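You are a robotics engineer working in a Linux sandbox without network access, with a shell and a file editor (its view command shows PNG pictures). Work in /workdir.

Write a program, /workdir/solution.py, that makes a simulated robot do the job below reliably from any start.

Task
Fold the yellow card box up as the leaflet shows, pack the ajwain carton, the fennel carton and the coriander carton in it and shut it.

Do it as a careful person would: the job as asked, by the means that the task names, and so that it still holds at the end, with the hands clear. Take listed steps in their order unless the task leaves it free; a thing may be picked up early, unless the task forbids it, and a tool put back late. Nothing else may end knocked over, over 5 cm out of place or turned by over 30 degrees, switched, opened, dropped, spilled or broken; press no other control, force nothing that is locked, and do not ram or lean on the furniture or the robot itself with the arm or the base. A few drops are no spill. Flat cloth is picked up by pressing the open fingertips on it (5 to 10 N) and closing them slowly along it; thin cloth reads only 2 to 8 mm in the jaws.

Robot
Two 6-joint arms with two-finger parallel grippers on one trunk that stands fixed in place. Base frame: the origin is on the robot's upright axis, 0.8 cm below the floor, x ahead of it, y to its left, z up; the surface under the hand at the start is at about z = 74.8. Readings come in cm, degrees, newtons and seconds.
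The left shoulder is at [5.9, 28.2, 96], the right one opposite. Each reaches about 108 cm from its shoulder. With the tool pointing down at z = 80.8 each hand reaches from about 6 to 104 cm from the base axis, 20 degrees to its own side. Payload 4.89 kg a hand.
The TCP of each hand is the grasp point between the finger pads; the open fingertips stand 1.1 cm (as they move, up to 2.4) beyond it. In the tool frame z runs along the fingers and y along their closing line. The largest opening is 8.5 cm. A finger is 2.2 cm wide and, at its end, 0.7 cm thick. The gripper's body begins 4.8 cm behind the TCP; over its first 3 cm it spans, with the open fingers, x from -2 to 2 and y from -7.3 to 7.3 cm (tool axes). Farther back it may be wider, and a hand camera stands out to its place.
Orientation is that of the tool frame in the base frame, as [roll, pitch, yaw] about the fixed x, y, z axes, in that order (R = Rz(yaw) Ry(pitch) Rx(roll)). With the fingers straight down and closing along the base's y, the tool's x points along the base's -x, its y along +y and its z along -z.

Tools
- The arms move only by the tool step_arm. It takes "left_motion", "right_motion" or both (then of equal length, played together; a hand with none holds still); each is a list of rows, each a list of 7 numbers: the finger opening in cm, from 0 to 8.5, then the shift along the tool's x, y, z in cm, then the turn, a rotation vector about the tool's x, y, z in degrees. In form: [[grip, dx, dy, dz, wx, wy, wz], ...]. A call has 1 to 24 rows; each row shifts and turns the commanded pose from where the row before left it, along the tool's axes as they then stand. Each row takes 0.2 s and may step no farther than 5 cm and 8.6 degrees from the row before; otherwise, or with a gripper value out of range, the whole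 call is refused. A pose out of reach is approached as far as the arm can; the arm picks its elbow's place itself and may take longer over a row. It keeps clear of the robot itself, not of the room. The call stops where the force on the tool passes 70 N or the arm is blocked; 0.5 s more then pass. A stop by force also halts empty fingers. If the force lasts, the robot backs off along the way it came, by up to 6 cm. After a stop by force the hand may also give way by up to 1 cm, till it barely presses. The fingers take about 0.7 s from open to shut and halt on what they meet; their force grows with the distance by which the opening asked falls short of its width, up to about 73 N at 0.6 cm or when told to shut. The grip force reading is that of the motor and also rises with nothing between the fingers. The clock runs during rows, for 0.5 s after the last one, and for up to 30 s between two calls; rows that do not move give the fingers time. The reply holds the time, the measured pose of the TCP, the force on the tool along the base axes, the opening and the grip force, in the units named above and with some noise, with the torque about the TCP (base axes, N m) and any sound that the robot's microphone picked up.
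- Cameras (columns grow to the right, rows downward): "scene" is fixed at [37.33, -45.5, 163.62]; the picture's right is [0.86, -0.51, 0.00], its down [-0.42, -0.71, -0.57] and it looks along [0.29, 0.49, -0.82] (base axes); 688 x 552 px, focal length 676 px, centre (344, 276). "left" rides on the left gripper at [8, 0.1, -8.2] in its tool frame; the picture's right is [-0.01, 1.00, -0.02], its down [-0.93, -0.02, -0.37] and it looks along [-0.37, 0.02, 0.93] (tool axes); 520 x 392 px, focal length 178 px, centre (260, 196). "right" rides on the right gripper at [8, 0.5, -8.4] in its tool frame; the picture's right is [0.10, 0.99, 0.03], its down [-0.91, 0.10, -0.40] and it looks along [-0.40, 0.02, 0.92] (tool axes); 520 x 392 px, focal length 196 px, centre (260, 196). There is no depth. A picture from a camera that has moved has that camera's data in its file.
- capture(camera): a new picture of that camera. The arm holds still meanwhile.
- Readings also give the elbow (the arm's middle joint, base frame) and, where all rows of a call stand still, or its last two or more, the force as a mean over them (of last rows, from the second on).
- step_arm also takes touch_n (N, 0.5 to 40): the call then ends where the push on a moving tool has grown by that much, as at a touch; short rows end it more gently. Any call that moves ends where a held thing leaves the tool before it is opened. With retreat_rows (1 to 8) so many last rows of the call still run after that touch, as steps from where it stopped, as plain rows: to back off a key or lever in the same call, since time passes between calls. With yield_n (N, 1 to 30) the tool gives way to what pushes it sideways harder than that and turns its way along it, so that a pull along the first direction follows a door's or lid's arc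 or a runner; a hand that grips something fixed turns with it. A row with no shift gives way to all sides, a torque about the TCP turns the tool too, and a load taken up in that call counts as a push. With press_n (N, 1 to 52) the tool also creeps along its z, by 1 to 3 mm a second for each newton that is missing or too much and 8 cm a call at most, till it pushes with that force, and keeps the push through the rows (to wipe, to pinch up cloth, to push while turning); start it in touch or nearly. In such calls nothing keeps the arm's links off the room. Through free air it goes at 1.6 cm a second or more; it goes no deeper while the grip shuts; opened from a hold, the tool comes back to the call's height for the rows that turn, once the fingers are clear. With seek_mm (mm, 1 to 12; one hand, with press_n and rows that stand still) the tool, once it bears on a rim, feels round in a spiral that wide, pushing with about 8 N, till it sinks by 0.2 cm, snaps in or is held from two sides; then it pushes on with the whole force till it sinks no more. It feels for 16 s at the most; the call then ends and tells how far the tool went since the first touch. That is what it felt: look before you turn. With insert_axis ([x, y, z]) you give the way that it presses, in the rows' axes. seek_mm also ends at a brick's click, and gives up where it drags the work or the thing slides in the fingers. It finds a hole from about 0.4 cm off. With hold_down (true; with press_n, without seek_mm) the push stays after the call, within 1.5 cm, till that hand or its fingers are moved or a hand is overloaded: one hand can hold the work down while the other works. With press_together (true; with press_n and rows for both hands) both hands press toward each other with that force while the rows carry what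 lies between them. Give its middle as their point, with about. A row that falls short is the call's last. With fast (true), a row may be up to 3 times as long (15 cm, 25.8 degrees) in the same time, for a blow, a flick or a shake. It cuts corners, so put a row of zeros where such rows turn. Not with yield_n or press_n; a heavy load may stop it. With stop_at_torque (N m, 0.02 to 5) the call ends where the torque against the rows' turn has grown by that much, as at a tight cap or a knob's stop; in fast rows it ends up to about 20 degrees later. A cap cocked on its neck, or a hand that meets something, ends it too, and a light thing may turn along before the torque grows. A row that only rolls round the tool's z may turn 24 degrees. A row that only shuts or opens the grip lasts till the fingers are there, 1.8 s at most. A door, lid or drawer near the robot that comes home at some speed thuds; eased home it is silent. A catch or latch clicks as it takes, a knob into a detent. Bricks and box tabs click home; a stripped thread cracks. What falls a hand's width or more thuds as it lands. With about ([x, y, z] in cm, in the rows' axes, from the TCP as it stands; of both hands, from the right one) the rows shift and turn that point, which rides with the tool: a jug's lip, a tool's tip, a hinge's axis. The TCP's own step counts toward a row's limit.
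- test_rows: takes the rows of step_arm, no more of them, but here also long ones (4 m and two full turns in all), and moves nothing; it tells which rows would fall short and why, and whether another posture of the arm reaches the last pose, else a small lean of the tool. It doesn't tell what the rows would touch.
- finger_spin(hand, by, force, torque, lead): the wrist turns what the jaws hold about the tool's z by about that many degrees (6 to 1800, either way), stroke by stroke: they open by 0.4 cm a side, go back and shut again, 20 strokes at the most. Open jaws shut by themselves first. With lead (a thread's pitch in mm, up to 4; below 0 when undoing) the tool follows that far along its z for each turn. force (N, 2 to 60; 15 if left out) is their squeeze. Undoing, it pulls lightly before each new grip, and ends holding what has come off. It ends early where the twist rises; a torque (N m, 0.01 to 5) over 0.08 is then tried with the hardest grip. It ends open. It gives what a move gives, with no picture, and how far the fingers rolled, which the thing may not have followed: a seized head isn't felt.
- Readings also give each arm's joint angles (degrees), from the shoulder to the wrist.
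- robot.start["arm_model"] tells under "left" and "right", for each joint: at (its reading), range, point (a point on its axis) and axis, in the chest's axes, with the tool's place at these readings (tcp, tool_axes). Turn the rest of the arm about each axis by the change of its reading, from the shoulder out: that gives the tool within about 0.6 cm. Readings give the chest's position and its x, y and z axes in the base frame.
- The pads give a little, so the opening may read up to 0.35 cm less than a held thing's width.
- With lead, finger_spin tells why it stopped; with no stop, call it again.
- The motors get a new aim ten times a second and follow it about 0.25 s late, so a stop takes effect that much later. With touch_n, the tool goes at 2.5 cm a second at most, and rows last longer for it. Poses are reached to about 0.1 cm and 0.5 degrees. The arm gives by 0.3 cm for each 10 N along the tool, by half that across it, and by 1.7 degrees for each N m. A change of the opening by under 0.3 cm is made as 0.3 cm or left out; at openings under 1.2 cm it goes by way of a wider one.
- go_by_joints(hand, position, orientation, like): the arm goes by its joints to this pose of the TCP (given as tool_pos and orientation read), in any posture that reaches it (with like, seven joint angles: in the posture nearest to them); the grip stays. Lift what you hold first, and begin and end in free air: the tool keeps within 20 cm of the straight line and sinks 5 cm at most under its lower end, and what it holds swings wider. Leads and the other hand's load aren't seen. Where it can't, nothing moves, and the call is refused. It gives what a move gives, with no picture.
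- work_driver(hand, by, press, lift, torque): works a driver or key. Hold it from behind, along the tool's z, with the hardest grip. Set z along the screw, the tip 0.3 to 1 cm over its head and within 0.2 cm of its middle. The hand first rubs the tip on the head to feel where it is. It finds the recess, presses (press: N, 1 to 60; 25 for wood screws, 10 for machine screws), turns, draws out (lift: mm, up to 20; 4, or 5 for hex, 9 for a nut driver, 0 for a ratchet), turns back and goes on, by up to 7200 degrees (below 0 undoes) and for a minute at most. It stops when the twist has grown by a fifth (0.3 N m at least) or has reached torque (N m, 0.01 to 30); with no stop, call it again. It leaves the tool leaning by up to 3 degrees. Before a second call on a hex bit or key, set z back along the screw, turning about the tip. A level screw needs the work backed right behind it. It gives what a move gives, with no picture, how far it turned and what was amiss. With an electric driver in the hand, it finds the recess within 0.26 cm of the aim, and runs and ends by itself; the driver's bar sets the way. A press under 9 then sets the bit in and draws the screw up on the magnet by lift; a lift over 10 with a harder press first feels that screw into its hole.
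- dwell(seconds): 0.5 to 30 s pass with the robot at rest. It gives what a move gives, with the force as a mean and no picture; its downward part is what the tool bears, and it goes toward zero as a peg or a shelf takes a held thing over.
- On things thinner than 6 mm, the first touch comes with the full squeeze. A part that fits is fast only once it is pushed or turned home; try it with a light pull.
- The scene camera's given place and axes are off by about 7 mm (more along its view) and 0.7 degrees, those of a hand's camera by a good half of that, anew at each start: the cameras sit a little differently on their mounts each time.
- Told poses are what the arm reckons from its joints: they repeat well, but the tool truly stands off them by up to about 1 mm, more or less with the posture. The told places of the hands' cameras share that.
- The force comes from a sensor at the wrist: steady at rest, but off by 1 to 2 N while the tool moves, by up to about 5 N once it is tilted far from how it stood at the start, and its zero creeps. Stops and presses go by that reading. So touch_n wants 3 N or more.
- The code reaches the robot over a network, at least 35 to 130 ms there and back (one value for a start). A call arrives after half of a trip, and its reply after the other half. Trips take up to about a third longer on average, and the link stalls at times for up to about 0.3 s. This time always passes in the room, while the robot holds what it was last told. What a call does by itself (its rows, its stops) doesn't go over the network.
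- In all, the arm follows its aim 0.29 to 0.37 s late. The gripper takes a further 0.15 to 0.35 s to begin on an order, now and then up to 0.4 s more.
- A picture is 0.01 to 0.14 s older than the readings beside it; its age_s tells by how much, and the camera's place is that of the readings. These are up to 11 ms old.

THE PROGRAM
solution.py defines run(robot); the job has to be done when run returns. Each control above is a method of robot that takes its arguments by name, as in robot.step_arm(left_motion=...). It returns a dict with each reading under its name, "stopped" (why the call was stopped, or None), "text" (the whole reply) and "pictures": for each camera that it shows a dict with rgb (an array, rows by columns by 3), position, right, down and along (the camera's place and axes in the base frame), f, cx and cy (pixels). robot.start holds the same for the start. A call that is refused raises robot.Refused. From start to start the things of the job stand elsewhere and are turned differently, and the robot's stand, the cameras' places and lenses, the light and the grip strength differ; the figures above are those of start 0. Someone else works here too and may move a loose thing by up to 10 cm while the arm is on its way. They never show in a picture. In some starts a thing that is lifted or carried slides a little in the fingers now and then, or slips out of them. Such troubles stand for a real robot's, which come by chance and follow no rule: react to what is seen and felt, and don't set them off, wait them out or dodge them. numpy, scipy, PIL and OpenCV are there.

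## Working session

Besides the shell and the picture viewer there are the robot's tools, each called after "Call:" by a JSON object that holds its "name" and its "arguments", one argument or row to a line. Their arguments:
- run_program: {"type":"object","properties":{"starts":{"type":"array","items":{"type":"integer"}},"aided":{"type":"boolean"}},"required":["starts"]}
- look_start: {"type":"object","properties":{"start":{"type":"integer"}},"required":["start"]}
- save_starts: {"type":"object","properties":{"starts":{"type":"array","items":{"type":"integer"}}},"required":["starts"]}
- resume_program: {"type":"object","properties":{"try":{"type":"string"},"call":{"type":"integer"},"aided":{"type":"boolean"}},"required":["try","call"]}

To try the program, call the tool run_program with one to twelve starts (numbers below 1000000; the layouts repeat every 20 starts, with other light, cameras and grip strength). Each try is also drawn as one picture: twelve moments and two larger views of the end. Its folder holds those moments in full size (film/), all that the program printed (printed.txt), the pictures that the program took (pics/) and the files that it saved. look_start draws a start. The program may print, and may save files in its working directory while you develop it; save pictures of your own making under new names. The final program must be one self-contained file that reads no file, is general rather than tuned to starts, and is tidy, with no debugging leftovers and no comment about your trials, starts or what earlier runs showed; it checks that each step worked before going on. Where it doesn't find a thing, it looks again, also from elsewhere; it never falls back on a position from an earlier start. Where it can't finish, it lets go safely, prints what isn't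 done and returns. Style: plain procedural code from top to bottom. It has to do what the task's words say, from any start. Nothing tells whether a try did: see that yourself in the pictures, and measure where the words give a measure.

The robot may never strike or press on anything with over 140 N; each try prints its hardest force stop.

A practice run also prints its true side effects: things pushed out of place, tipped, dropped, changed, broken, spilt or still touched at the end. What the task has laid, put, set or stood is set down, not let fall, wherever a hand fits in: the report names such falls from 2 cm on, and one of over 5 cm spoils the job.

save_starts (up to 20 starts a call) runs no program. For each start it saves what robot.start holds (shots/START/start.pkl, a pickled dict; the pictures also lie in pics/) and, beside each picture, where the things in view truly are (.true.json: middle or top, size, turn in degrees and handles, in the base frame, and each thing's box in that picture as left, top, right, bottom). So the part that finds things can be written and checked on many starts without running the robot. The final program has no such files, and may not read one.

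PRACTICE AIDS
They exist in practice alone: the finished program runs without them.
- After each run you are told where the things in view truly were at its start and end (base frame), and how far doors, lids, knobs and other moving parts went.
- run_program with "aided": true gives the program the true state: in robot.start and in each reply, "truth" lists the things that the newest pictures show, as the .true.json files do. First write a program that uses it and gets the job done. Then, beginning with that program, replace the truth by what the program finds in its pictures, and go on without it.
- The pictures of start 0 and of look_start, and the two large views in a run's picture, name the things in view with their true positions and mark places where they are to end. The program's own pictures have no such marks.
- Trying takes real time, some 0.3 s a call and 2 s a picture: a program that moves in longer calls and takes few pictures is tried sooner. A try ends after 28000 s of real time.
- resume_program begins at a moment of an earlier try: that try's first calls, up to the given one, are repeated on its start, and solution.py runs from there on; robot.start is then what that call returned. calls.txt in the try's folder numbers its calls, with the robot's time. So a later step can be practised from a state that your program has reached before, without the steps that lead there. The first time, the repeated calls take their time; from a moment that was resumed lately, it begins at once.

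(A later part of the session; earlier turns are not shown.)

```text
truly, at the start (base frame, cm): yellow card box middle [60.5, 13.1, 74.9], turned -177.0 degrees; ajwain carton middle [77.3, -26.3, 76.0], turned 26.0 degrees; yellow card box inside top [60.5, 12.9, 75.1], turned -177.0 degrees; fennel carton middle [56.8, -31.1, 76.0], turned -112.0 degrees; coriander carton middle [41.3, -34.1, 76.0], turned -66.0 degrees; yellow card box right side middle [48.9, 12.4, 74.9], turned to 0.0 degrees (shut 90.0, open 0.0); yellow card box lid flap middle [62.4, -18.6, 74.9], turned to 0.0 degrees (shut 90.0, open 0.0); yellow card box right front ear middle [48.3, 23.6, 74.9], turned to -0.0 degrees (shut 90.0, open 0.0); yellow card box front wall middle [59.8, 24.1, 74.9], turned to -0.0 degrees (shut 90.0, open 0.0); yellow card box wall top middle [59.6, 26.9, 74.9], turned to -0.0 degrees (shut 90.0, open 0.0); yellow card box right back ear middle [49.6, 1.4, 74.9], turned to 0.0 degrees (shut 90.0, open 0.0); yellow card box back wall middle [61.2, 2.0, 74.9], turned to -0.0 degrees (shut 90.0, open 0.0); yellow card box inner wall middle [59.5, 29.6, 74.9], turned to 0.0 degrees (shut 90.0, open 0.0); yellow card box left side middle [72.0, 13.8, 74.9], turned to 0.0 degrees (shut 90.0, open 0.0); yellow card box left front ear middle [71.3, 25.0, 74.9], turned to -0.0 degrees (shut 90.0, open 0.0); yellow card box left back ear middle [72.7, 2.8, 74.9], turned to 0.0 degrees (shut 90.0, open 0.0)
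truly, at the end (base frame, cm): yellow card box middle [56.2, 28.5, 74.9], turned -4.0 degrees; ajwain carton middle [77.3, -26.3, 76.0], turned 26.0 degrees; yellow card box inside top [56.2, 28.7, 75.1], turned -4.0 degrees; fennel carton middle [56.8, -31.1, 76.0], turned -112.0 degrees; coriander carton middle [41.3, -34.1, 76.0], turned -66.0 degrees; yellow card box right back ear middle [64.0, 37.4, 77.8], turned to 68.4 degrees (shut 90.0, open 0.0); yellow card box left back ear middle [49.6, 38.3, 77.8], turned to 69.1 degrees (shut 90.0, open 0.0); yellow card box back wall middle [56.9, 39.6, 74.9], turned to -0.0 degrees (shut 90.0, open 0.0); yellow card box right side middle [65.8, 27.9, 77.3], turned to 77.6 degrees (shut 90.0, open 0.0); yellow card box left side middle [46.5, 29.2, 77.3], turned to 77.3 degrees (shut 90.0, open 0.0); yellow card box lid middle [57.6, 50.1, 74.9], turned to 0.0 degrees (shut 90.0, open 0.0); yellow card box right front ear middle [62.5, 18.8, 77.9], turned to 69.3 degrees (shut 90.0, open 0.0); yellow card box right lid wing middle [68.1, 49.7, 74.9], turned to 0.1 degrees (shut 90.0, open 0.0); yellow card box left front ear middle [48.4, 19.4, 77.8], turned to 63.2 degrees (shut 90.0, open 0.0); yellow card box left lid wing middle [47.1, 51.1, 74.9], turned to 0.1 degrees (shut 90.0, open 0.0); yellow card box inner wall middle [55.2, 13.9, 78.8], turned to 24.1 degrees (shut 90.0, open 0.0)
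truly, parts that move: yellow card box right side turns from 90 (shut) to 0 (open) degrees: 0 at the start, 0 to 136.1 on the way, 77.6 at the end; yellow card box lid flap turns from 90 (shut) to 0 (open) degrees: 0 at the start, 0 to 0 on the way, 0 at the end; yellow card box right front ear turns from 90 (shut) to 0 (open) degrees: -0 at the start, -3.4 to 136.3 on the way, 69.3 at the end; yellow card box front wall turns from 90 (shut) to 0 (open) degrees: -0 at the start, -0.2 to 96.1 on the way, 14.7 at the end; yellow card box wall top turns from 90 (shut) to 0 (open) degrees: -0 at the start, -0 to 136 on the way, 29.1 at the end; yellow card box right back ear turns from 90 (shut) to 0 (open) degrees: 0 at the start, -3.4 to 135.9 on the way, 68.4 at the end; yellow card box back wall turns from 90 (shut) to 0 (open) degrees: -0 at the start, -1.3 to 1.4 on the way, -0 at the end; yellow card box inner wall turns from 90 (shut) to 0 (open) degrees: 0 at the start, -12.8 to 112 on the way, 24.1 at the end
While trying to fold the front wall: a move was cut short: stopped in row 4 (right hand): the force on the tool passed its limit at 70 N (the readings are from after the stop); the commanded pose is now the measured one.
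While trying to fold the front wall: the tabs of the inner wall do not click home.
While trying to fold the front wall: the tabs of the inner wall do not click home.
While trying to fold the front wall: the tabs of the inner wall do not click home.
Not done: fold the front wall, fold the back wall, fold the wings and the flap, pack the cartons, shut the lid.

start 15: the program ran to its end; ended at 558 s after 297 calls; force stops 0; side effects: none; picture: runs/057_start15/film.png
truly, at the start (base frame, cm): yellow card box middle [68.0, 23.0, 74.9], turned 36.0 degrees; ajwain carton middle [88.5, -13.2, 75.8], turned -62.0 degrees; yellow card box inside top [67.9, 23.2, 75.0], turned 36.0 degrees; fennel carton middle [73.6, -10.8, 75.8], turned -6.0 degrees; coriander carton middle [75.3, -29.3, 75.8], turned 58.0 degrees; yellow card box left back ear middle [52.2, 25.2, 74.9], turned to 0.0 degrees (shut 90.0, open 0.0); yellow card box left side middle [58.7, 16.2, 74.9], turned to 0.0 degrees (shut 90.0, open 0.0); yellow card box back wall middle [61.5, 32.0, 74.9], turned to -0.0 degrees (shut 90.0, open 0.0); yellow card box left lid wing middle [46.6, 34.6, 74.9], turned to 0.0 degrees (shut 90.0, open 0.0); yellow card box left front ear middle [65.3, 7.2, 74.9], turned to -0.0 degrees (shut 90.0, open 0.0); yellow card box lid middle [55.3, 40.5, 74.9], turned to 0.0 degrees (shut 90.0, open 0.0); yellow card box front wall middle [74.5, 14.1, 74.9], turned to -0.0 degrees (shut 90.0, open 0.0); yellow card box wall top middle [76.1, 11.9, 74.9], turned to -0.0 degrees (shut 90.0, open 0.0); yellow card box right back ear middle [70.9, 38.7, 74.9], turned to 0.0 degrees (shut 90.0, open 0.0); yellow card box right side middle [77.4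, 29.8, 74.9], turned to 0.0 degrees (shut 90.0, open 0.0); yellow card box inner wall middle [77.7, 9.7, 74.9], turned to 0.0 degrees (shut 90.0, open 0.0)
truly, at the end (base frame, cm): yellow card box inside top [63.6, 15.9, 75.0], turned 6.0 degrees; yellow card box back wall middle [62.7, 24.4, 77.3], turned to 87.4 degrees (shut 90.0, open 0.0); yellow card box lid middle [63.6, 16.4, 79.5], turned to 94.1 degrees (shut 90.0, open 0.0); yellow card box left lid wing middle [54.9, 15.2, 77.6], turned to 88.9 degrees (shut 90.0, open 0.0); yellow card box left side middle [54.5, 14.7, 77.3], turned to 89.7 degrees (shut 90.0, open 0.0); yellow card box right side middle [72.7, 16.7, 77.3], turned to 89.8 degrees (shut 90.0, open 0.0); yellow card box wall top middle [64.6, 7.4, 79.7], turned to 89.6 degrees (shut 90.0, open 0.0); yellow card box inner wall middle [64.5, 7.8, 77.3], turned to 89.5 degrees (shut 90.0, open 0.0); yellow card box front wall middle [64.6, 7.1, 77.3], turned to 89.4 degrees (shut 90.0, open 0.0)
truly, parts that move: yellow card box left back ear turns from 90 (shut) to 0 (open) degrees: 0 at the start, -3.5 to 137.4 on the way, 89.4 at the end; yellow card box left side turns from 90 (shut) to 0 (open) degrees: 0 at the start, 0 to 136.2 on the way, 89.7 at the end; yellow card box back wall turns from 90 (shut) to 0 (open) degrees: -0 at the start, -0 to 90.5 on the way, 87.4 at the end; yellow card box left lid wing turns from 90 (shut) to 0 (open) degrees: 0 at the start, -0.4 to 151.6 on the way, 88.9 at the end; yellow card box left front ear turns from 90 (shut) to 0 (open) degrees: -0 at the start, -3.5 to 135.4 on the way, 89.6 at the end; yellow card box lid turns from 90 (shut) to 0 (open) degrees: 0 at the start, -1.3 to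 94.1 on the way, 94.1 at the end; yellow card box front wall turns from 90 (shut) to 0 (open) degrees: -0 at the start, -0 to 96.4 on the way, 89.4 at the end; yellow card box wall top turns from 90 (shut) to 0 (open) degrees: -0 at the start, -0 to 98.5 on the way, 89.6 at the end
The box is folded, packed and shut.

start 16: the program ran to its end; ended at 530 s after 331 calls; force stops 3, the hardest at 79 N; side effects: none; picture: runs/057_start16/film.png
truly, at the start (base frame, cm): yellow card box middle [78.1, 31.7, 73.9], turned -5.0 degrees; ajwain carton middle [65.8, 4.2, 74.8], turned -170.0 degrees; yellow card box inside top [78.1, 31.9, 74.0], turned -5.0 degrees; fennel carton middle [74.6, -16.0, 74.8], turned 174.0 degrees; coriander carton middle [76.5, 0.6, 74.8], turned -79.0 degrees; yellow card box left side middle [66.6, 32.7, 73.9], turned to 0.0 degrees (shut 90.0, open 0.0); yellow card box left front ear middle [65.6, 21.5, 73.9], turned to -0.0 degrees (shut 90.0, open 0.0); yellow card box left back ear middle [67.6, 43.7, 73.9], turned to 0.0 degrees (shut 90.0, open 0.0); yellow card box front wall middle [77.1, 20.7, 73.9], turned to -0.0 degrees (shut 90.0, open 0.0); yellow card box wall top middle [76.9, 17.9, 73.9], turned to -0.0 degrees (shut 90.0, open 0.0); yellow card box back wall middle [79.1, 42.7, 73.9], turned to -0.0 degrees (shut 90.0, open 0.0); yellow card box inner wall middle [76.7, 15.3, 73.9], turned to 0.0 degrees (shut 90.0, open 0.0); yellow card box left lid wing middle [69.5, 54.5, 73.9], turned to 0.0 degrees (shut 90.0, open 0.0); yellow card box lid middle [80.0, 53.2, 73.9], turned to 0.0 degrees (shut 90.0, open 0.0)
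truly, at the end (base frame, cm): yellow card box middle [75.9, 18.2, 73.9], turned 0.0 degrees; ajwain carton middle [66.8, -26.2, 74.8], turned -173.0 degrees; yellow card box inside top [75.9, 18.3, 74.0], turned 0.0 degrees; fennel carton middle [68.2, -17.1, 74.8], turned 175.0 degrees; coriander carton middle [87.9, -24.1, 74.8], turned -173.0 degrees; yellow card box left back ear middle [68.6, 27.5, 76.8], turned to 66.3 degrees (shut 90.0, open 0.0); yellow card box left lid wing middle [65.3, 40.1, 73.9], turned to 0.3 degrees (shut 90.0, open 0.0); yellow card box left side middle [66.2, 18.1, 76.2], turned to 76.6 degrees (shut 90.0, open 0.0); yellow card box lid middle [75.8, 39.8, 73.9], turned to 0.0 degrees (shut 90.0, open 0.0); yellow card box back wall middle [75.9, 29.2, 73.9], turned to -0.0 degrees (shut 90.0, open 0.0); yellow card box lid flap middle [75.8, 49.9, 73.9], turned to 0.2 degrees (shut 90.0, open 0.0); yellow card box right back ear middle [83.2, 27.5, 76.8], turned to 67.5 degrees (shut 90.0, open 0.0); yellow card box left front ear middle [69.0, 9.1, 76.9], turned to 75.6 degrees (shut 90.0, open 0.0); yellow card box right lid wing middle [86.4, 40.1, 73.9], turned to 1.4 degrees (shut 90.0, open 0.0); yellow card box inner wall middle [75.9, 7.6, 80.3], turned to 7.2 degrees (shut 90.0, open 0.0); yellow card box right side middle [85.6, 18.2, 76.2], turned to 76.4 degrees (shut 90.0, open 0.0)
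truly, parts that move: yellow card box left side turns from 90 (shut) to 0 (open) degrees: 0 at the start, 0 to 135.9 on the way, 76.6 at the end; yellow card box left front ear turns from 90 (shut) to 0 (open) degrees: -0 at the start, -2.9 to 136.4 on the way, 75.6 at the end; yellow card box left back ear turns from 90 (shut) to 0 (open) degrees: 0 at the start, -2.9 to 135 on the way, 66.3 at the end; yellow card box front wall turns from 90 (shut) to 0 (open) degrees: -0 at the start, -0 to 96.3 on the way, 48.4 at the end; yellow card box wall top turns from 90 (shut) to 0 (open) degrees: -0 at the start, -0 to 109 on the way, 60 at the end; yellow card box back wall turns from 90 (shut) to 0 (open) degrees: -0 at the start, -0.6 to -0 on the way, -0 at the end; yellow card box inner wall turns from 90 (shut) to 0 (open) degrees: 0 at the start, -12.9 to 115.8 on the way, 7.2 at the end; yellow card box left lid wing turns from 90 (shut) to 0 (open) degrees: 0 at the start, 0 to 0.3 on the way, 0.3 at the end
While trying to fold the front wall: a move was cut short: kept stopping.
While trying to fold the front wall: a move was cut short: stopped in row 1 (right hand): the force on the tool passed its limit at 79 N (the readings are from after the stop); the commanded pose is now the measured one.
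While trying to fold the front wall: a move was cut short: stopped in row 1 (right hand): the force on the tool passed its limit at 73 N (the readings are from after the stop); the commanded pose is now the measured one.
While trying to fold the front wall: a move was cut short: stopped in row 1 (right hand): the force on the tool passed its limit at 79 N (the readings are from after the stop); the commanded pose is now the measured one.
Not done: fold the front wall, fold the back wall, fold the wings and the flap, pack the cartons, shut the lid.

start 17: the program ran to its end; ended at 504 s after 285 calls; force stops 3, the hardest at 74 N; side effects: none; picture: runs/057_start17/film.png
truly, at the start (base frame, cm): yellow card box middle [72.4, -8.7, 73.7], turned -8.0 degrees; ajwain carton middle [61.3, -45.5, 74.6], turned 78.0 degrees; yellow card box inside top [72.4, -8.5, 73.8], turned -8.0 degrees; fennel carton middle [51.1, -30.0, 74.6], turned 80.0 degrees; coriander carton middle [50.8, -45.6, 74.6], turned 51.0 degrees; yellow card box left back ear middle [62.6, 3.9, 73.7], turned to 0.0 degrees (shut 90.0, open 0.0); yellow card box left side middle [61.0, -7.0, 73.7], turned to 0.0 degrees (shut 90.0, open 0.0); yellow card box left lid wing middle [65.1, 14.6, 73.7], turned to 0.0 degrees (shut 90.0, open 0.0); yellow card box back wall middle [74.0, 2.3, 73.7], turned to -0.0 degrees (shut 90.0, open 0.0); yellow card box left front ear middle [59.3, -18.1, 73.7], turned to -0.0 degrees (shut 90.0, open 0.0); yellow card box lid middle [75.5, 12.7, 73.7], turned to 0.0 degrees (shut 90.0, open 0.0); yellow card box front wall middle [70.8, -19.6, 73.7], turned to -0.0 degrees (shut 90.0, open 0.0); yellow card box wall top middle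 [70.4, -22.4, 73.7], turned to -0.0 degrees (shut 90.0, open 0.0); yellow card box inner wall middle [70.0, -25.0, 73.7], turned to 0.0 degrees (shut 90.0, open 0.0); yellow card box right back ear middle [85.4, 0.6, 73.7], turned to 0.0 degrees (shut 90.0, open 0.0); yellow card box right side middle [83.8, -10.4, 73.7], turned to 0.0 degrees (shut 90.0, open 0.0)
truly, at the end (base frame, cm): yellow card box middle [71.1, 3.2, 73.7], turned 5.0 degrees; ajwain carton middle [61.3, -45.5, 74.6], turned 78.0 degrees; yellow card box inside top [71.1, 3.4, 73.8], turned 5.0 degrees; fennel carton middle [51.1, -30.0, 74.6], turned 80.0 degrees; coriander carton middle [50.8, -45.6, 74.6], turned 51.0 degrees; yellow card box lid flap middle [68.5, 34.8, 73.7], turned to 0.1 degrees (shut 90.0, open 0.0); yellow card box left lid wing middle [58.8, 24.2, 73.7], turned to 0.3 degrees (shut 90.0, open 0.0); yellow card box lid middle [69.3, 24.8, 73.7], turned to 0.0 degrees (shut 90.0, open 0.0); yellow card box left back ear middle [63.1, 11.9, 76.6], turned to 69.7 degrees (shut 90.0, open 0.0); yellow card box right lid wing middle [79.8, 25.9, 73.7], turned to 1.4 degrees (shut 90.0, open 0.0); yellow card box back wall middle [70.2, 14.3, 73.7], turned to -0.0 degrees (shut 90.0, open 0.0); yellow card box inner wall middle [72.1, -10.0, 77.8], turned to 31.0 degrees (shut 90.0, open 0.0); yellow card box right back ear middle [77.5, 13.0, 76.6], turned to 69.3 degrees (shut 90.0, open 0.0); yellow card box left front ear middle [64.8, -6.6, 76.7], turned to 70.1 degrees (shut 90.0, open 0.0); yellow card box wall top middle [72.2, -10.2, 75.1], turned to 53.6 degrees (shut 90.0, open 0.0)
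truly, parts that move: yellow card box left back ear turns from 90 (shut) to 0 (open) degrees: 0 at the start, -3.3 to 138.2 on the way, 69.7 at the end; yellow card box left side turns from 90 (shut) to 0 (open) degrees: 0 at the start, 0 to 136.1 on the way, 76.7 at the end; yellow card box left lid wing turns from 90 (shut) to 0 (open) degrees: 0 at the start, 0 to 0.3 on the way, 0.3 at the end; yellow card box back wall turns from 90 (shut) to 0 (open) degrees: -0 at the start, -0.9 to 0.2 on the way, -0 at the end; yellow card box left front ear turns from 90 (shut) to 0 (open) degrees: -0 at the start, -3.3 to 138 on the way, 70.1 at the end; yellow card box lid turns from 90 (shut) to 0 (open) degrees: 0 at the start, -0.1 to 0.1 on the way, 0 at the end; yellow card box front wall turns from 90 (shut) to 0 (open) degrees: -0 at the start, -0.2 to 96.3 on the way, -0.2 at the end; yellow card box wall top turns from 90 (shut) to 0 (open) degrees: -0 at the start, -0 to 98.5 on the way, 53.6 at the end
While trying to fold the front wall: a move was cut short: stopped in row 4 (right hand): the force on the tool passed its limit at 70 N (the readings are from after the stop); the commanded pose is now the measured one.
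While trying to fold the front wall: a move was cut short: stopped in row 15 (right hand): the force on the tool passed its limit at 73 N (the readings are from after the stop); the commanded pose is now the measured one.
While trying to fold the front wall: the tabs of the inner wall do not click home.
While trying to fold the front wall: a move was cut short: stopped in row 1 (right hand): the force on the tool passed its limit at 74 N (the readings are from after the stop); the commanded pose is now the measured one.
Not done: fold the front wall, fold the back wall, fold the wings and the flap, pack the cartons, shut the lid.

start 18: the program ran to its end; ended at 577 s after 313 calls; force stops 0; side effects: none; picture: runs/057_start18/film.png
truly, at the start (base frame, cm): yellow card box middle [73.4, 5.9, 74.7], turned 8.0 degrees; ajwain carton middle [78.1, -23.0, 75.6], turned -96.0 degrees; yellow card box inside top [73.4, 6.0, 74.9], turned 8.0 degrees; fennel carton middle [64.8, -24.6, 75.6], turned 29.0 degrees; coriander carton middle [56.5, -16.8, 75.6], turned 94.0 degrees; yellow card box left back ear middle [60.5, 15.2, 74.7], turned to 0.0 degrees (shut 90.0, open 0.0); yellow card box left lid wing middle [60.0, 26.2, 74.7], turned to 0.0 degrees (shut 90.0, open 0.0); yellow card box back wall middle [71.9, 16.9, 74.7], turned to -0.0 degrees (shut 90.0, open 0.0); yellow card box left side middle [62.0, 4.3, 74.7], turned to 0.0 degrees (shut 90.0, open 0.0); yellow card box lid middle [70.5, 27.3, 74.7], turned to 0.0 degrees (shut 90.0, open 0.0); yellow card box right back ear middle [83.4, 18.4, 74.7], turned to 0.0 degrees (shut 90.0, open 0.0); yellow card box lid flap middle [69.1, 37.3, 74.7], turned to 0.0 degrees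 (shut 90.0, open 0.0); yellow card box left front ear middle [63.5, -6.8, 74.7], turned to -0.0 degrees (shut 90.0, open 0.0); yellow card box right lid wing middle [80.9, 29.1, 74.7], turned to 0.0 degrees (shut 90.0, open 0.0); yellow card box front wall middle [75.0, -5.1, 74.7], turned to -0.0 degrees (shut 90.0, open 0.0); yellow card box right side middle [84.9, 7.5, 74.7], turned to 0.0 degrees (shut 90.0, open 0.0)
truly, at the end (base frame, cm): yellow card box inside top [72.2, 5.7, 74.9], turned 9.0 degrees; yellow card box back wall middle [70.8, 14.2, 77.2], turned to 87.5 degrees (shut 90.0, open 0.0); yellow card box lid middle [72.1, 6.2, 79.2], turned to 94.8 degrees (shut 90.0, open 0.0); yellow card box left lid wing middle [63.5, 4.6, 77.3], turned to 88.6 degrees (shut 90.0, open 0.0)
truly, parts that move: yellow card box left back ear turns from 90 (shut) to 0 (open) degrees: 0 at the start, -2.6 to 136.9 on the way, 89.4 at the end; yellow card box left lid wing turns from 90 (shut) to 0 (open) degrees: 0 at the start, -0.1 to 151.4 on the way, 88.6 at the end; yellow card box back wall turns from 90 (shut) to 0 (open) degrees: -0 at the start, -0 to 90.5 on the way, 87.5 at the end; yellow card box left side turns from 90 (shut) to 0 (open) degrees: 0 at the start, 0 to 135.7 on the way, 89.9 at the end; yellow card box lid turns from 90 (shut) to 0 (open) degrees: 0 at the start, -1.3 to 94.8 on the way, 94.8 at the end; yellow card box right back ear turns from 90 (shut) to 0 (open) degrees: 0 at the start, -2.4 to 136.4 on the way, 89.4 at the end; yellow card box lid flap turns from 90 (shut) to 0 (open) degrees: 0 at the start, -39 to 107.7 on the way, 84.8 at the end; yellow card box left front ear turns from 90 (shut) to 0 (open) degrees: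 -0 at the start, -2.6 to 138.1 on the way, 89.6 at the end
The box is folded, packed and shut.

start 19: the program ran to its end; ended at 683 s after 379 calls; force stops 0; side effects: sb ajwain broken; picture: runs/057_start19/film.png
truly, at the start (base frame, cm): yellow card box middle [75.6, 23.0, 74.8], turned -5.0 degrees; ajwain carton middle [82.3, -3.9, 75.8], turned 104.0 degrees; yellow card box inside top [75.6, 23.2, 75.0], turned -5.0 degrees; fennel carton middle [59.7, -16.2, 75.8], turned 53.0 degrees; coriander carton middle [75.8, -16.4, 75.8], turned 98.0 degrees; yellow card box left side middle [64.1, 24.0, 74.8], turned to 0.0 degrees (shut 90.0, open 0.0); yellow card box left back ear middle [65.1, 35.0, 74.8], turned to 0.0 degrees (shut 90.0, open 0.0); yellow card box left front ear middle [63.1, 12.8, 74.8], turned to -0.0 degrees (shut 90.0, open 0.0); yellow card box back wall middle [76.6, 34.0, 74.8], turned to -0.0 degrees (shut 90.0, open 0.0); yellow card box front wall middle [74.7, 12.0, 74.8], turned to -0.0 degrees (shut 90.0, open 0.0); yellow card box wall top middle [74.4, 9.2, 74.8], turned to -0.0 degrees (shut 90.0, open 0.0); yellow card box left lid wing middle [67.0, 45.8, 74.8], turned to 0.0 degrees (shut 90.0, open 0.0); yellow card box inner wall middle [74.2, 6.6, 74.8], turned to 0.0 degrees (shut 90.0, open 0.0); yellow card box lid middle [77.5, 44.6, 74.8], turned to 0.0 degrees (shut 90.0, open 0.0); yellow card box right side middle [87.2, 22.0, 74.8], turned to 0.0 degrees (shut 90.0, open 0.0); yellow card box right back ear middle [88.1, 33.0, 74.8], turned to 0.0 degrees (shut 90.0, open 0.0)
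truly, at the end (base frame, cm): yellow card box middle [73.7, 5.9, 74.8], turned 11.0 degrees; yellow card box back wall middle [72.1, 14.5, 77.2], turned to 87.2 degrees (shut 90.0, open 0.0); yellow card box lid middle [73.6, 6.6, 79.9], turned to 90.9 degrees (shut 90.0, open 0.0); yellow card box left lid wing middle [65.0, 4.6, 78.1], turned to 88.6 degrees (shut 90.0, open 0.0)
truly, parts that move: yellow card box left side turns from 90 (shut) to 0 (open) degrees: 0 at the start, 0 to 135.8 on the way, 89.8 at the end; yellow card box left back ear turns from 90 (shut) to 0 (open) degrees: 0 at the start, -2.7 to 136.5 on the way, 89.4 at the end; yellow card box left front ear turns from 90 (shut) to 0 (open) degrees: -0 at the start, -2.8 to 136.8 on the way, 89.6 at the end; yellow card box back wall turns from 90 (shut) to 0 (open) degrees: -0 at the start, -0.2 to 90.5 on the way, 87.2 at the end; yellow card box front wall turns from 90 (shut) to 0 (open) degrees: -0 at the start, -0 to 96.3 on the way, 89.4 at the end; yellow card box wall top turns from 90 (shut) to 0 (open) degrees: -0 at the start, -0 to 98.7 on the way, 87.1 at the end; yellow card box left lid wing turns from 90 (shut) to 0 (open) degrees: 0 at the start, -0.2 to 151.4 on the way, 88.6 at the end; yellow card box inner wall turns from 90 (shut) to 0 (open) degrees: 0 at the start, 0 to 109.1 on the way, 92 at the end
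The box is folded, packed and shut.

start 2: the program ran to its end; ended at 575 s after 309 calls; force stops 0; side effects: none; picture: runs/057_start2/film.png
truly, at the start (base frame, cm): yellow card box middle [67.1, 8.4, 74.1], turned 5.0 degrees; ajwain carton middle [85.9, -13.4, 75.1], turned -97.0 degrees; yellow card box inside top [67.0, 8.5, 74.3], turned 5.0 degrees; fennel carton middle [56.3, -16.0, 75.1], turned -95.0 degrees; coriander carton middle [71.3, -16.1, 75.1], turned -121.0 degrees; yellow card box left back ear middle [54.7, 18.5, 74.1], turned to 0.0 degrees (shut 90.0, open 0.0); yellow card box left lid wing middle [54.8, 29.4, 74.1], turned to 0.0 degrees (shut 90.0, open 0.0); yellow card box back wall middle [66.2, 19.4, 74.1], turned to -0.0 degrees (shut 90.0, open 0.0); yellow card box lid middle [65.4, 29.9, 74.1], turned to 0.0 degrees (shut 90.0, open 0.0); yellow card box left side middle [55.5, 7.5, 74.1], turned to 0.0 degrees (shut 90.0, open 0.0); yellow card box lid flap middle [64.6, 40.0, 74.1], turned to 0.0 degrees (shut 90.0, open 0.0); yellow card box right back ear middle [77.7, 20.3, 74.1], turned to 0.0 degrees (shut 90.0, open 0.0); yellow card box right lid wing middle [75.9, 31.1, 74.1], turned to 0.0 degrees (shut 90.0, open 0.0); yellow card box left front ear middle [56.4, -3.7, 74.1], turned to -0.0 degrees (shut 90.0, open 0.0); yellow card box right side middle [78.6, 9.3, 74.1], turned to 0.0 degrees (shut 90.0, open 0.0); yellow card box front wall middle [67.9, -2.7, 74.1], turned to -0.0 degrees (shut 90.0, open 0.0)
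truly, at the end (base frame, cm): yellow card box inside top [66.7, 9.6, 74.3], turned 5.0 degrees; yellow card box back wall middle [66.0, 18.2, 76.5], turned to 87.5 degrees (shut 90.0, open 0.0); yellow card box lid middle [66.6, 10.1, 78.6], turned to 94.8 degrees (shut 90.0, open 0.0); yellow card box left lid wing middle [57.9, 9.2, 76.7], turned to 88.6 degrees (shut 90.0, open 0.0); yellow card box left side middle [57.6, 8.7, 76.5], turned to 90.0 degrees (shut 90.0, open 0.0); yellow card box right side middle [75.8, 10.2, 76.5], turned to 89.6 degrees (shut 90.0, open 0.0)
truly, parts that move: yellow card box left back ear turns from 90 (shut) to 0 (open) degrees: 0 at the start, -3.2 to 135.5 on the way, 89.4 at the end; yellow card box left lid wing turns from 90 (shut) to 0 (open) degrees: 0 at the start, -0.4 to 151.2 on the way, 88.6 at the end; yellow card box back wall turns from 90 (shut) to 0 (open) degrees: -0 at the start, -0 to 90.5 on the way, 87.5 at the end; yellow card box lid turns from 90 (shut) to 0 (open) degrees: 0 at the start, -1.3 to 94.8 on the way, 94.8 at the end; yellow card box left side turns from 90 (shut) to 0 (open) degrees: 0 at the start, 0 to 136 on the way, 90 at the end; yellow card box lid flap turns from 90 (shut) to 0 (open) degrees: 0 at the start, -40.3 to 108.6 on the way, 84.9 at the end; yellow card box right back ear turns from 90 (shut) to 0 (open) degrees: 0 at the start, -1.3 to 135.7 on the way, 89.4 at the end; yellow card box right lid wing turns from 90 (shut) to 0 (open) degrees: 0 at the start, -0.4 to 151.2 on the way, 88.5 at the end
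The box is folded, packed and shut.

start 6: the program ran to its end; ended at 397 s after 228 calls; force stops 0; side effects: none; picture: runs/057_start6/film.png
truly, at the start (base frame, cm): yellow card box middle [66.5, 5.5, 74.7], turned -4.0 degrees; ajwain carton middle [66.1, -24.1, 75.7], turned -17.0 degrees; yellow card box inside top [66.5, 5.7, 74.9], turned -4.0 degrees; fennel carton middle [48.3, -14.8, 75.7], turned -10.0 degrees; coriander carton middle [76.2, -17.0, 75.7], turned 58.0 degrees; yellow card box left side middle [55.0, 6.4, 74.7], turned to 0.0 degrees (shut 90.0, open 0.0); yellow card box left back ear middle [55.9, 17.4, 74.7], turned to 0.0 degrees (shut 90.0, open 0.0); yellow card box back wall middle [67.4, 16.6, 74.7], turned to -0.0 degrees (shut 90.0, open 0.0); yellow card box left front ear middle [54.2, -4.8, 74.7], turned to -0.0 degrees (shut 90.0, open 0.0); yellow card box left lid wing middle [57.7, 28.2, 74.7], turned to 0.0 degrees (shut 90.0, open 0.0); yellow card box front wall middle [65.7, -5.5, 74.7], turned to -0.0 degrees (shut 90.0, open 0.0); yellow card box lid middle [68.2, 27.1, 74.7], turned to 0.0 degrees (shut 90.0, open 0.0); yellow card box wall top middle [65.5, -8.2, 74.7], turned to -0.0 degrees (shut 90.0, open 0.0); yellow card box inner wall middle [65.3, -10.9, 74.7], turned to 0.0 degrees (shut 90.0, open 0.0); yellow card box right side middle [78.1, 4.6, 74.7], turned to 0.0 degrees (shut 90.0, open 0.0); yellow card box right back ear middle [78.9, 15.6, 74.7], turned to 0.0 degrees (shut 90.0, open 0.0)
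truly, at the end (base frame, cm): yellow card box middle [65.9, -0.4, 74.7], turned 3.0 degrees; ajwain carton middle [66.1, -24.1, 75.7], turned -17.0 degrees; yellow card box inside top [65.8, -0.2, 74.9], turned 3.0 degrees; fennel carton middle [48.3, -14.8, 75.7], turned -10.0 degrees; coriander carton middle [65.7, -36.9, 75.7], turned -3.0 degrees; yellow card box lid flap middle [64.4, 31.3, 74.7], turned to 0.1 degrees (shut 90.0, open 0.0); yellow card box left lid wing middle [54.3, 21.0, 74.7], turned to 0.0 degrees (shut 90.0, open 0.0); yellow card box lid middle [64.8, 21.2, 74.7], turned to 0.0 degrees (shut 90.0, open 0.0); yellow card box inner wall middle [66.4, -12.2, 78.2], turned to 65.9 degrees (shut 90.0, open 0.0); yellow card box right lid wing middle [75.4, 22.0, 74.8], turned to 1.4 degrees (shut 90.0, open 0.0); yellow card box wall top middle [66.5, -13.8, 76.3], turned to 55.2 degrees (shut 90.0, open 0.0); yellow card box left front ear middle [59.3, -9.9, 77.7], turned to 72.7 degrees (shut 90.0, open 0.0); yellow card box left back ear middle [58.2, 8.5, 77.7], turned to 69.4 degrees (shut 90.0, open 0.0); yellow card box front wall middle [66.4, -11.4, 75.3], turned to 14.7 degrees (shut 90.0, open 0.0); yellow card box back wall middle [65.3, 10.7, 74.7], turned to -0.0 degrees (shut 90.0, open 0.0); yellow card box right back ear middle [72.7, 9.2, 77.7], turned to 69.5 degrees (shut 90.0, open 0.0)
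truly, parts that move: yellow card box left side turns from 90 (shut) to 0 (open) degrees: 0 at the start, 0 to 136.1 on the way, 76.2 at the end; yellow card box left back ear turns from 90 (shut) to 0 (open) degrees: 0 at the start, -3.4 to 137.5 on the way, 69.4 at the end; yellow card box back wall turns from 90 (shut) to 0 (open) degrees: -0 at the start, -1.1 to 2.1 on the way, -0 at the end; yellow card box left front ear turns from 90 (shut) to 0 (open) degrees: -0 at the start, -3.4 to 136 on the way, 72.7 at the end; yellow card box left lid wing turns from 90 (shut) to 0 (open) degrees: 0 at the start, 0 to 0 on the way, 0 at the end; yellow card box front wall turns from 90 (shut) to 0 (open) degrees: -0 at the start, -0 to 95.8 on the way, 14.7 at the end; yellow card box lid turns from 90 (shut) to 0 (open) degrees: 0 at the start, -0.5 to 0.1 on the way, 0 at the end; yellow card box wall top turns from 90 (shut) to 0 (open) degrees: -0 at the start, -0 to 98.4 on the way, 55.2 at the end
While trying to fold the back wall: the front wall is not between the fingers.
While trying to fold the back wall: the front wall is not between the fingers.
While trying to fold the back wall: the front wall is not between the fingers.
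While trying to fold the back wall: the front wall is not between the fingers.
Not done: fold the back wall, fold the wings and the flap, pack the cartons, shut the lid.

start 9: the program ran to its end; ended at 561 s after 338 calls; force stops 3, the hardest at 74 N; side effects: none; picture: runs/057_start9/film.png
truly, at the start (base frame, cm): yellow card box middle [74.2, 10.8, 73.7], turned -10.0 degrees; ajwain carton middle [58.4, -15.4, 74.6], turned -170.0 degrees; yellow card box inside top [74.2, 11.0, 73.9], turned -10.0 degrees; fennel carton middle [83.8, -26.9, 74.6], turned -15.0 degrees; coriander carton middle [66.8, -30.4, 74.6], turned 61.0 degrees; yellow card box left back ear middle [64.8, 23.7, 73.7], turned to 0.0 degrees (shut 90.0, open 0.0); yellow card box left side middle [62.8, 12.8, 73.7], turned to 0.0 degrees (shut 90.0, open 0.0); yellow card box left lid wing middle [67.6, 34.3, 73.7], turned to 0.0 degrees (shut 90.0, open 0.0); yellow card box left front ear middle [60.9, 1.8, 73.7], turned to -0.0 degrees (shut 90.0, open 0.0); yellow card box back wall middle [76.1, 21.7, 73.7], turned to -0.0 degrees (shut 90.0, open 0.0); yellow card box inner wall middle [71.3, -5.4, 73.7], turned to 0.0 degrees (shut 90.0, open 0.0); yellow card box wall top middle [71.8, -2.8, 73.7], turned to -0.0 degrees (shut 90.0, open 0.0); yellow card box lid middle [78.0, 32.1, 73.7], turned to 0.0 degrees (shut 90.0, open 0.0); yellow card box front wall middle [72.3, -0.1, 73.7], turned to -0.0 degrees (shut 90.0, open 0.0); yellow card box right front ear middle [83.6, -2.3, 73.7], turned to -0.0 degrees (shut 90.0, open 0.0)
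truly, at the end (base frame, cm): yellow card box middle [74.6, 8.1, 73.7], turned 14.0 degrees; ajwain carton middle [75.9, -34.8, 74.6], turned -176.0 degrees; yellow card box inside top [74.5, 8.3, 73.9], turned 14.0 degrees; fennel carton middle [83.8, -26.9, 74.6], turned -15.0 degrees; coriander carton middle [66.8, -30.4, 74.6], turned 61.0 degrees; yellow card box lid flap middle [66.7, 38.8, 73.7], turned to 0.3 degrees (shut 90.0, open 0.0); yellow card box left lid wing middle [58.9, 26.7, 73.7], turned to 0.1 degrees (shut 90.0, open 0.0); yellow card box lid middle [69.2, 29.0, 73.7], turned to 0.0 degrees (shut 90.0, open 0.0); yellow card box left back ear middle [65.3, 15.3, 76.6], turned to 68.1 degrees (shut 90.0, open 0.0); yellow card box right lid wing middle [79.4, 32.0, 73.8], turned to 1.3 degrees (shut 90.0, open 0.0); yellow card box back wall middle [71.8, 18.8, 73.7], turned to -0.0 degrees (shut 90.0, open 0.0); yellow card box right back ear middle [79.3, 18.9, 76.6], turned to 69.0 degrees (shut 90.0, open 0.0); yellow card box left side middle [65.2, 5.7, 76.1], turned to 77.3 degrees (shut 90.0, open 0.0)
truly, parts that move: yellow card box left back ear turns from 90 (shut) to 0 (open) degrees: 0 at the start, -2.9 to 137 on the way, 68.1 at the end; yellow card box left side turns from 90 (shut) to 0 (open) degrees: 0 at the start, 0 to 135.9 on the way, 77.3 at the end; yellow card box left lid wing turns from 90 (shut) to 0 (open) degrees: 0 at the start, 0 to 0.1 on the way, 0.1 at the end; yellow card box left front ear turns from 90 (shut) to 0 (open) degrees: -0 at the start, -2.9 to 137 on the way, 76.8 at the end; yellow card box back wall turns from 90 (shut) to 0 (open) degrees: -0 at the start, -0.4 to -0 on the way, -0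 at the end; yellow card box inner wall turns from 90 (shut) to 0 (open) degrees: 0 at the start, 0 to 118.8 on the way, 45.9 at the end; yellow card box wall top turns from 90 (shut) to 0 (open) degrees: -0 at the start, -0 to 98.7 on the way, 46.1 at the end; yellow card box lid turns from 90 (shut) to 0 (open) degrees: 0 at the start, 0 to 0 on the way, 0 at the end
While trying to fold the front wall: the inner wall sticks on the floor.
While trying to fold the front wall: a move was cut short: stopped in row 1 (right hand): the force on the tool passed its limit at 71 N (the readings are from after the stop); the commanded pose is now the measured one.
While trying to fold the front wall: a move was cut short: stopped in row 1 (right hand): the force on the tool passed its limit at 72 N (the readings are from after the stop); the commanded pose is now the measured one.
While trying to fold the front wall: a move was cut short: stopped in row 1 (right hand): the force on the tool passed its limit at 74 N (the readings are from after the stop); the commanded pose is now the measured one.
Not done: fold the front wall, fold the back wall, fold the wings and the flap, pack the cartons, shut the lid.
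```

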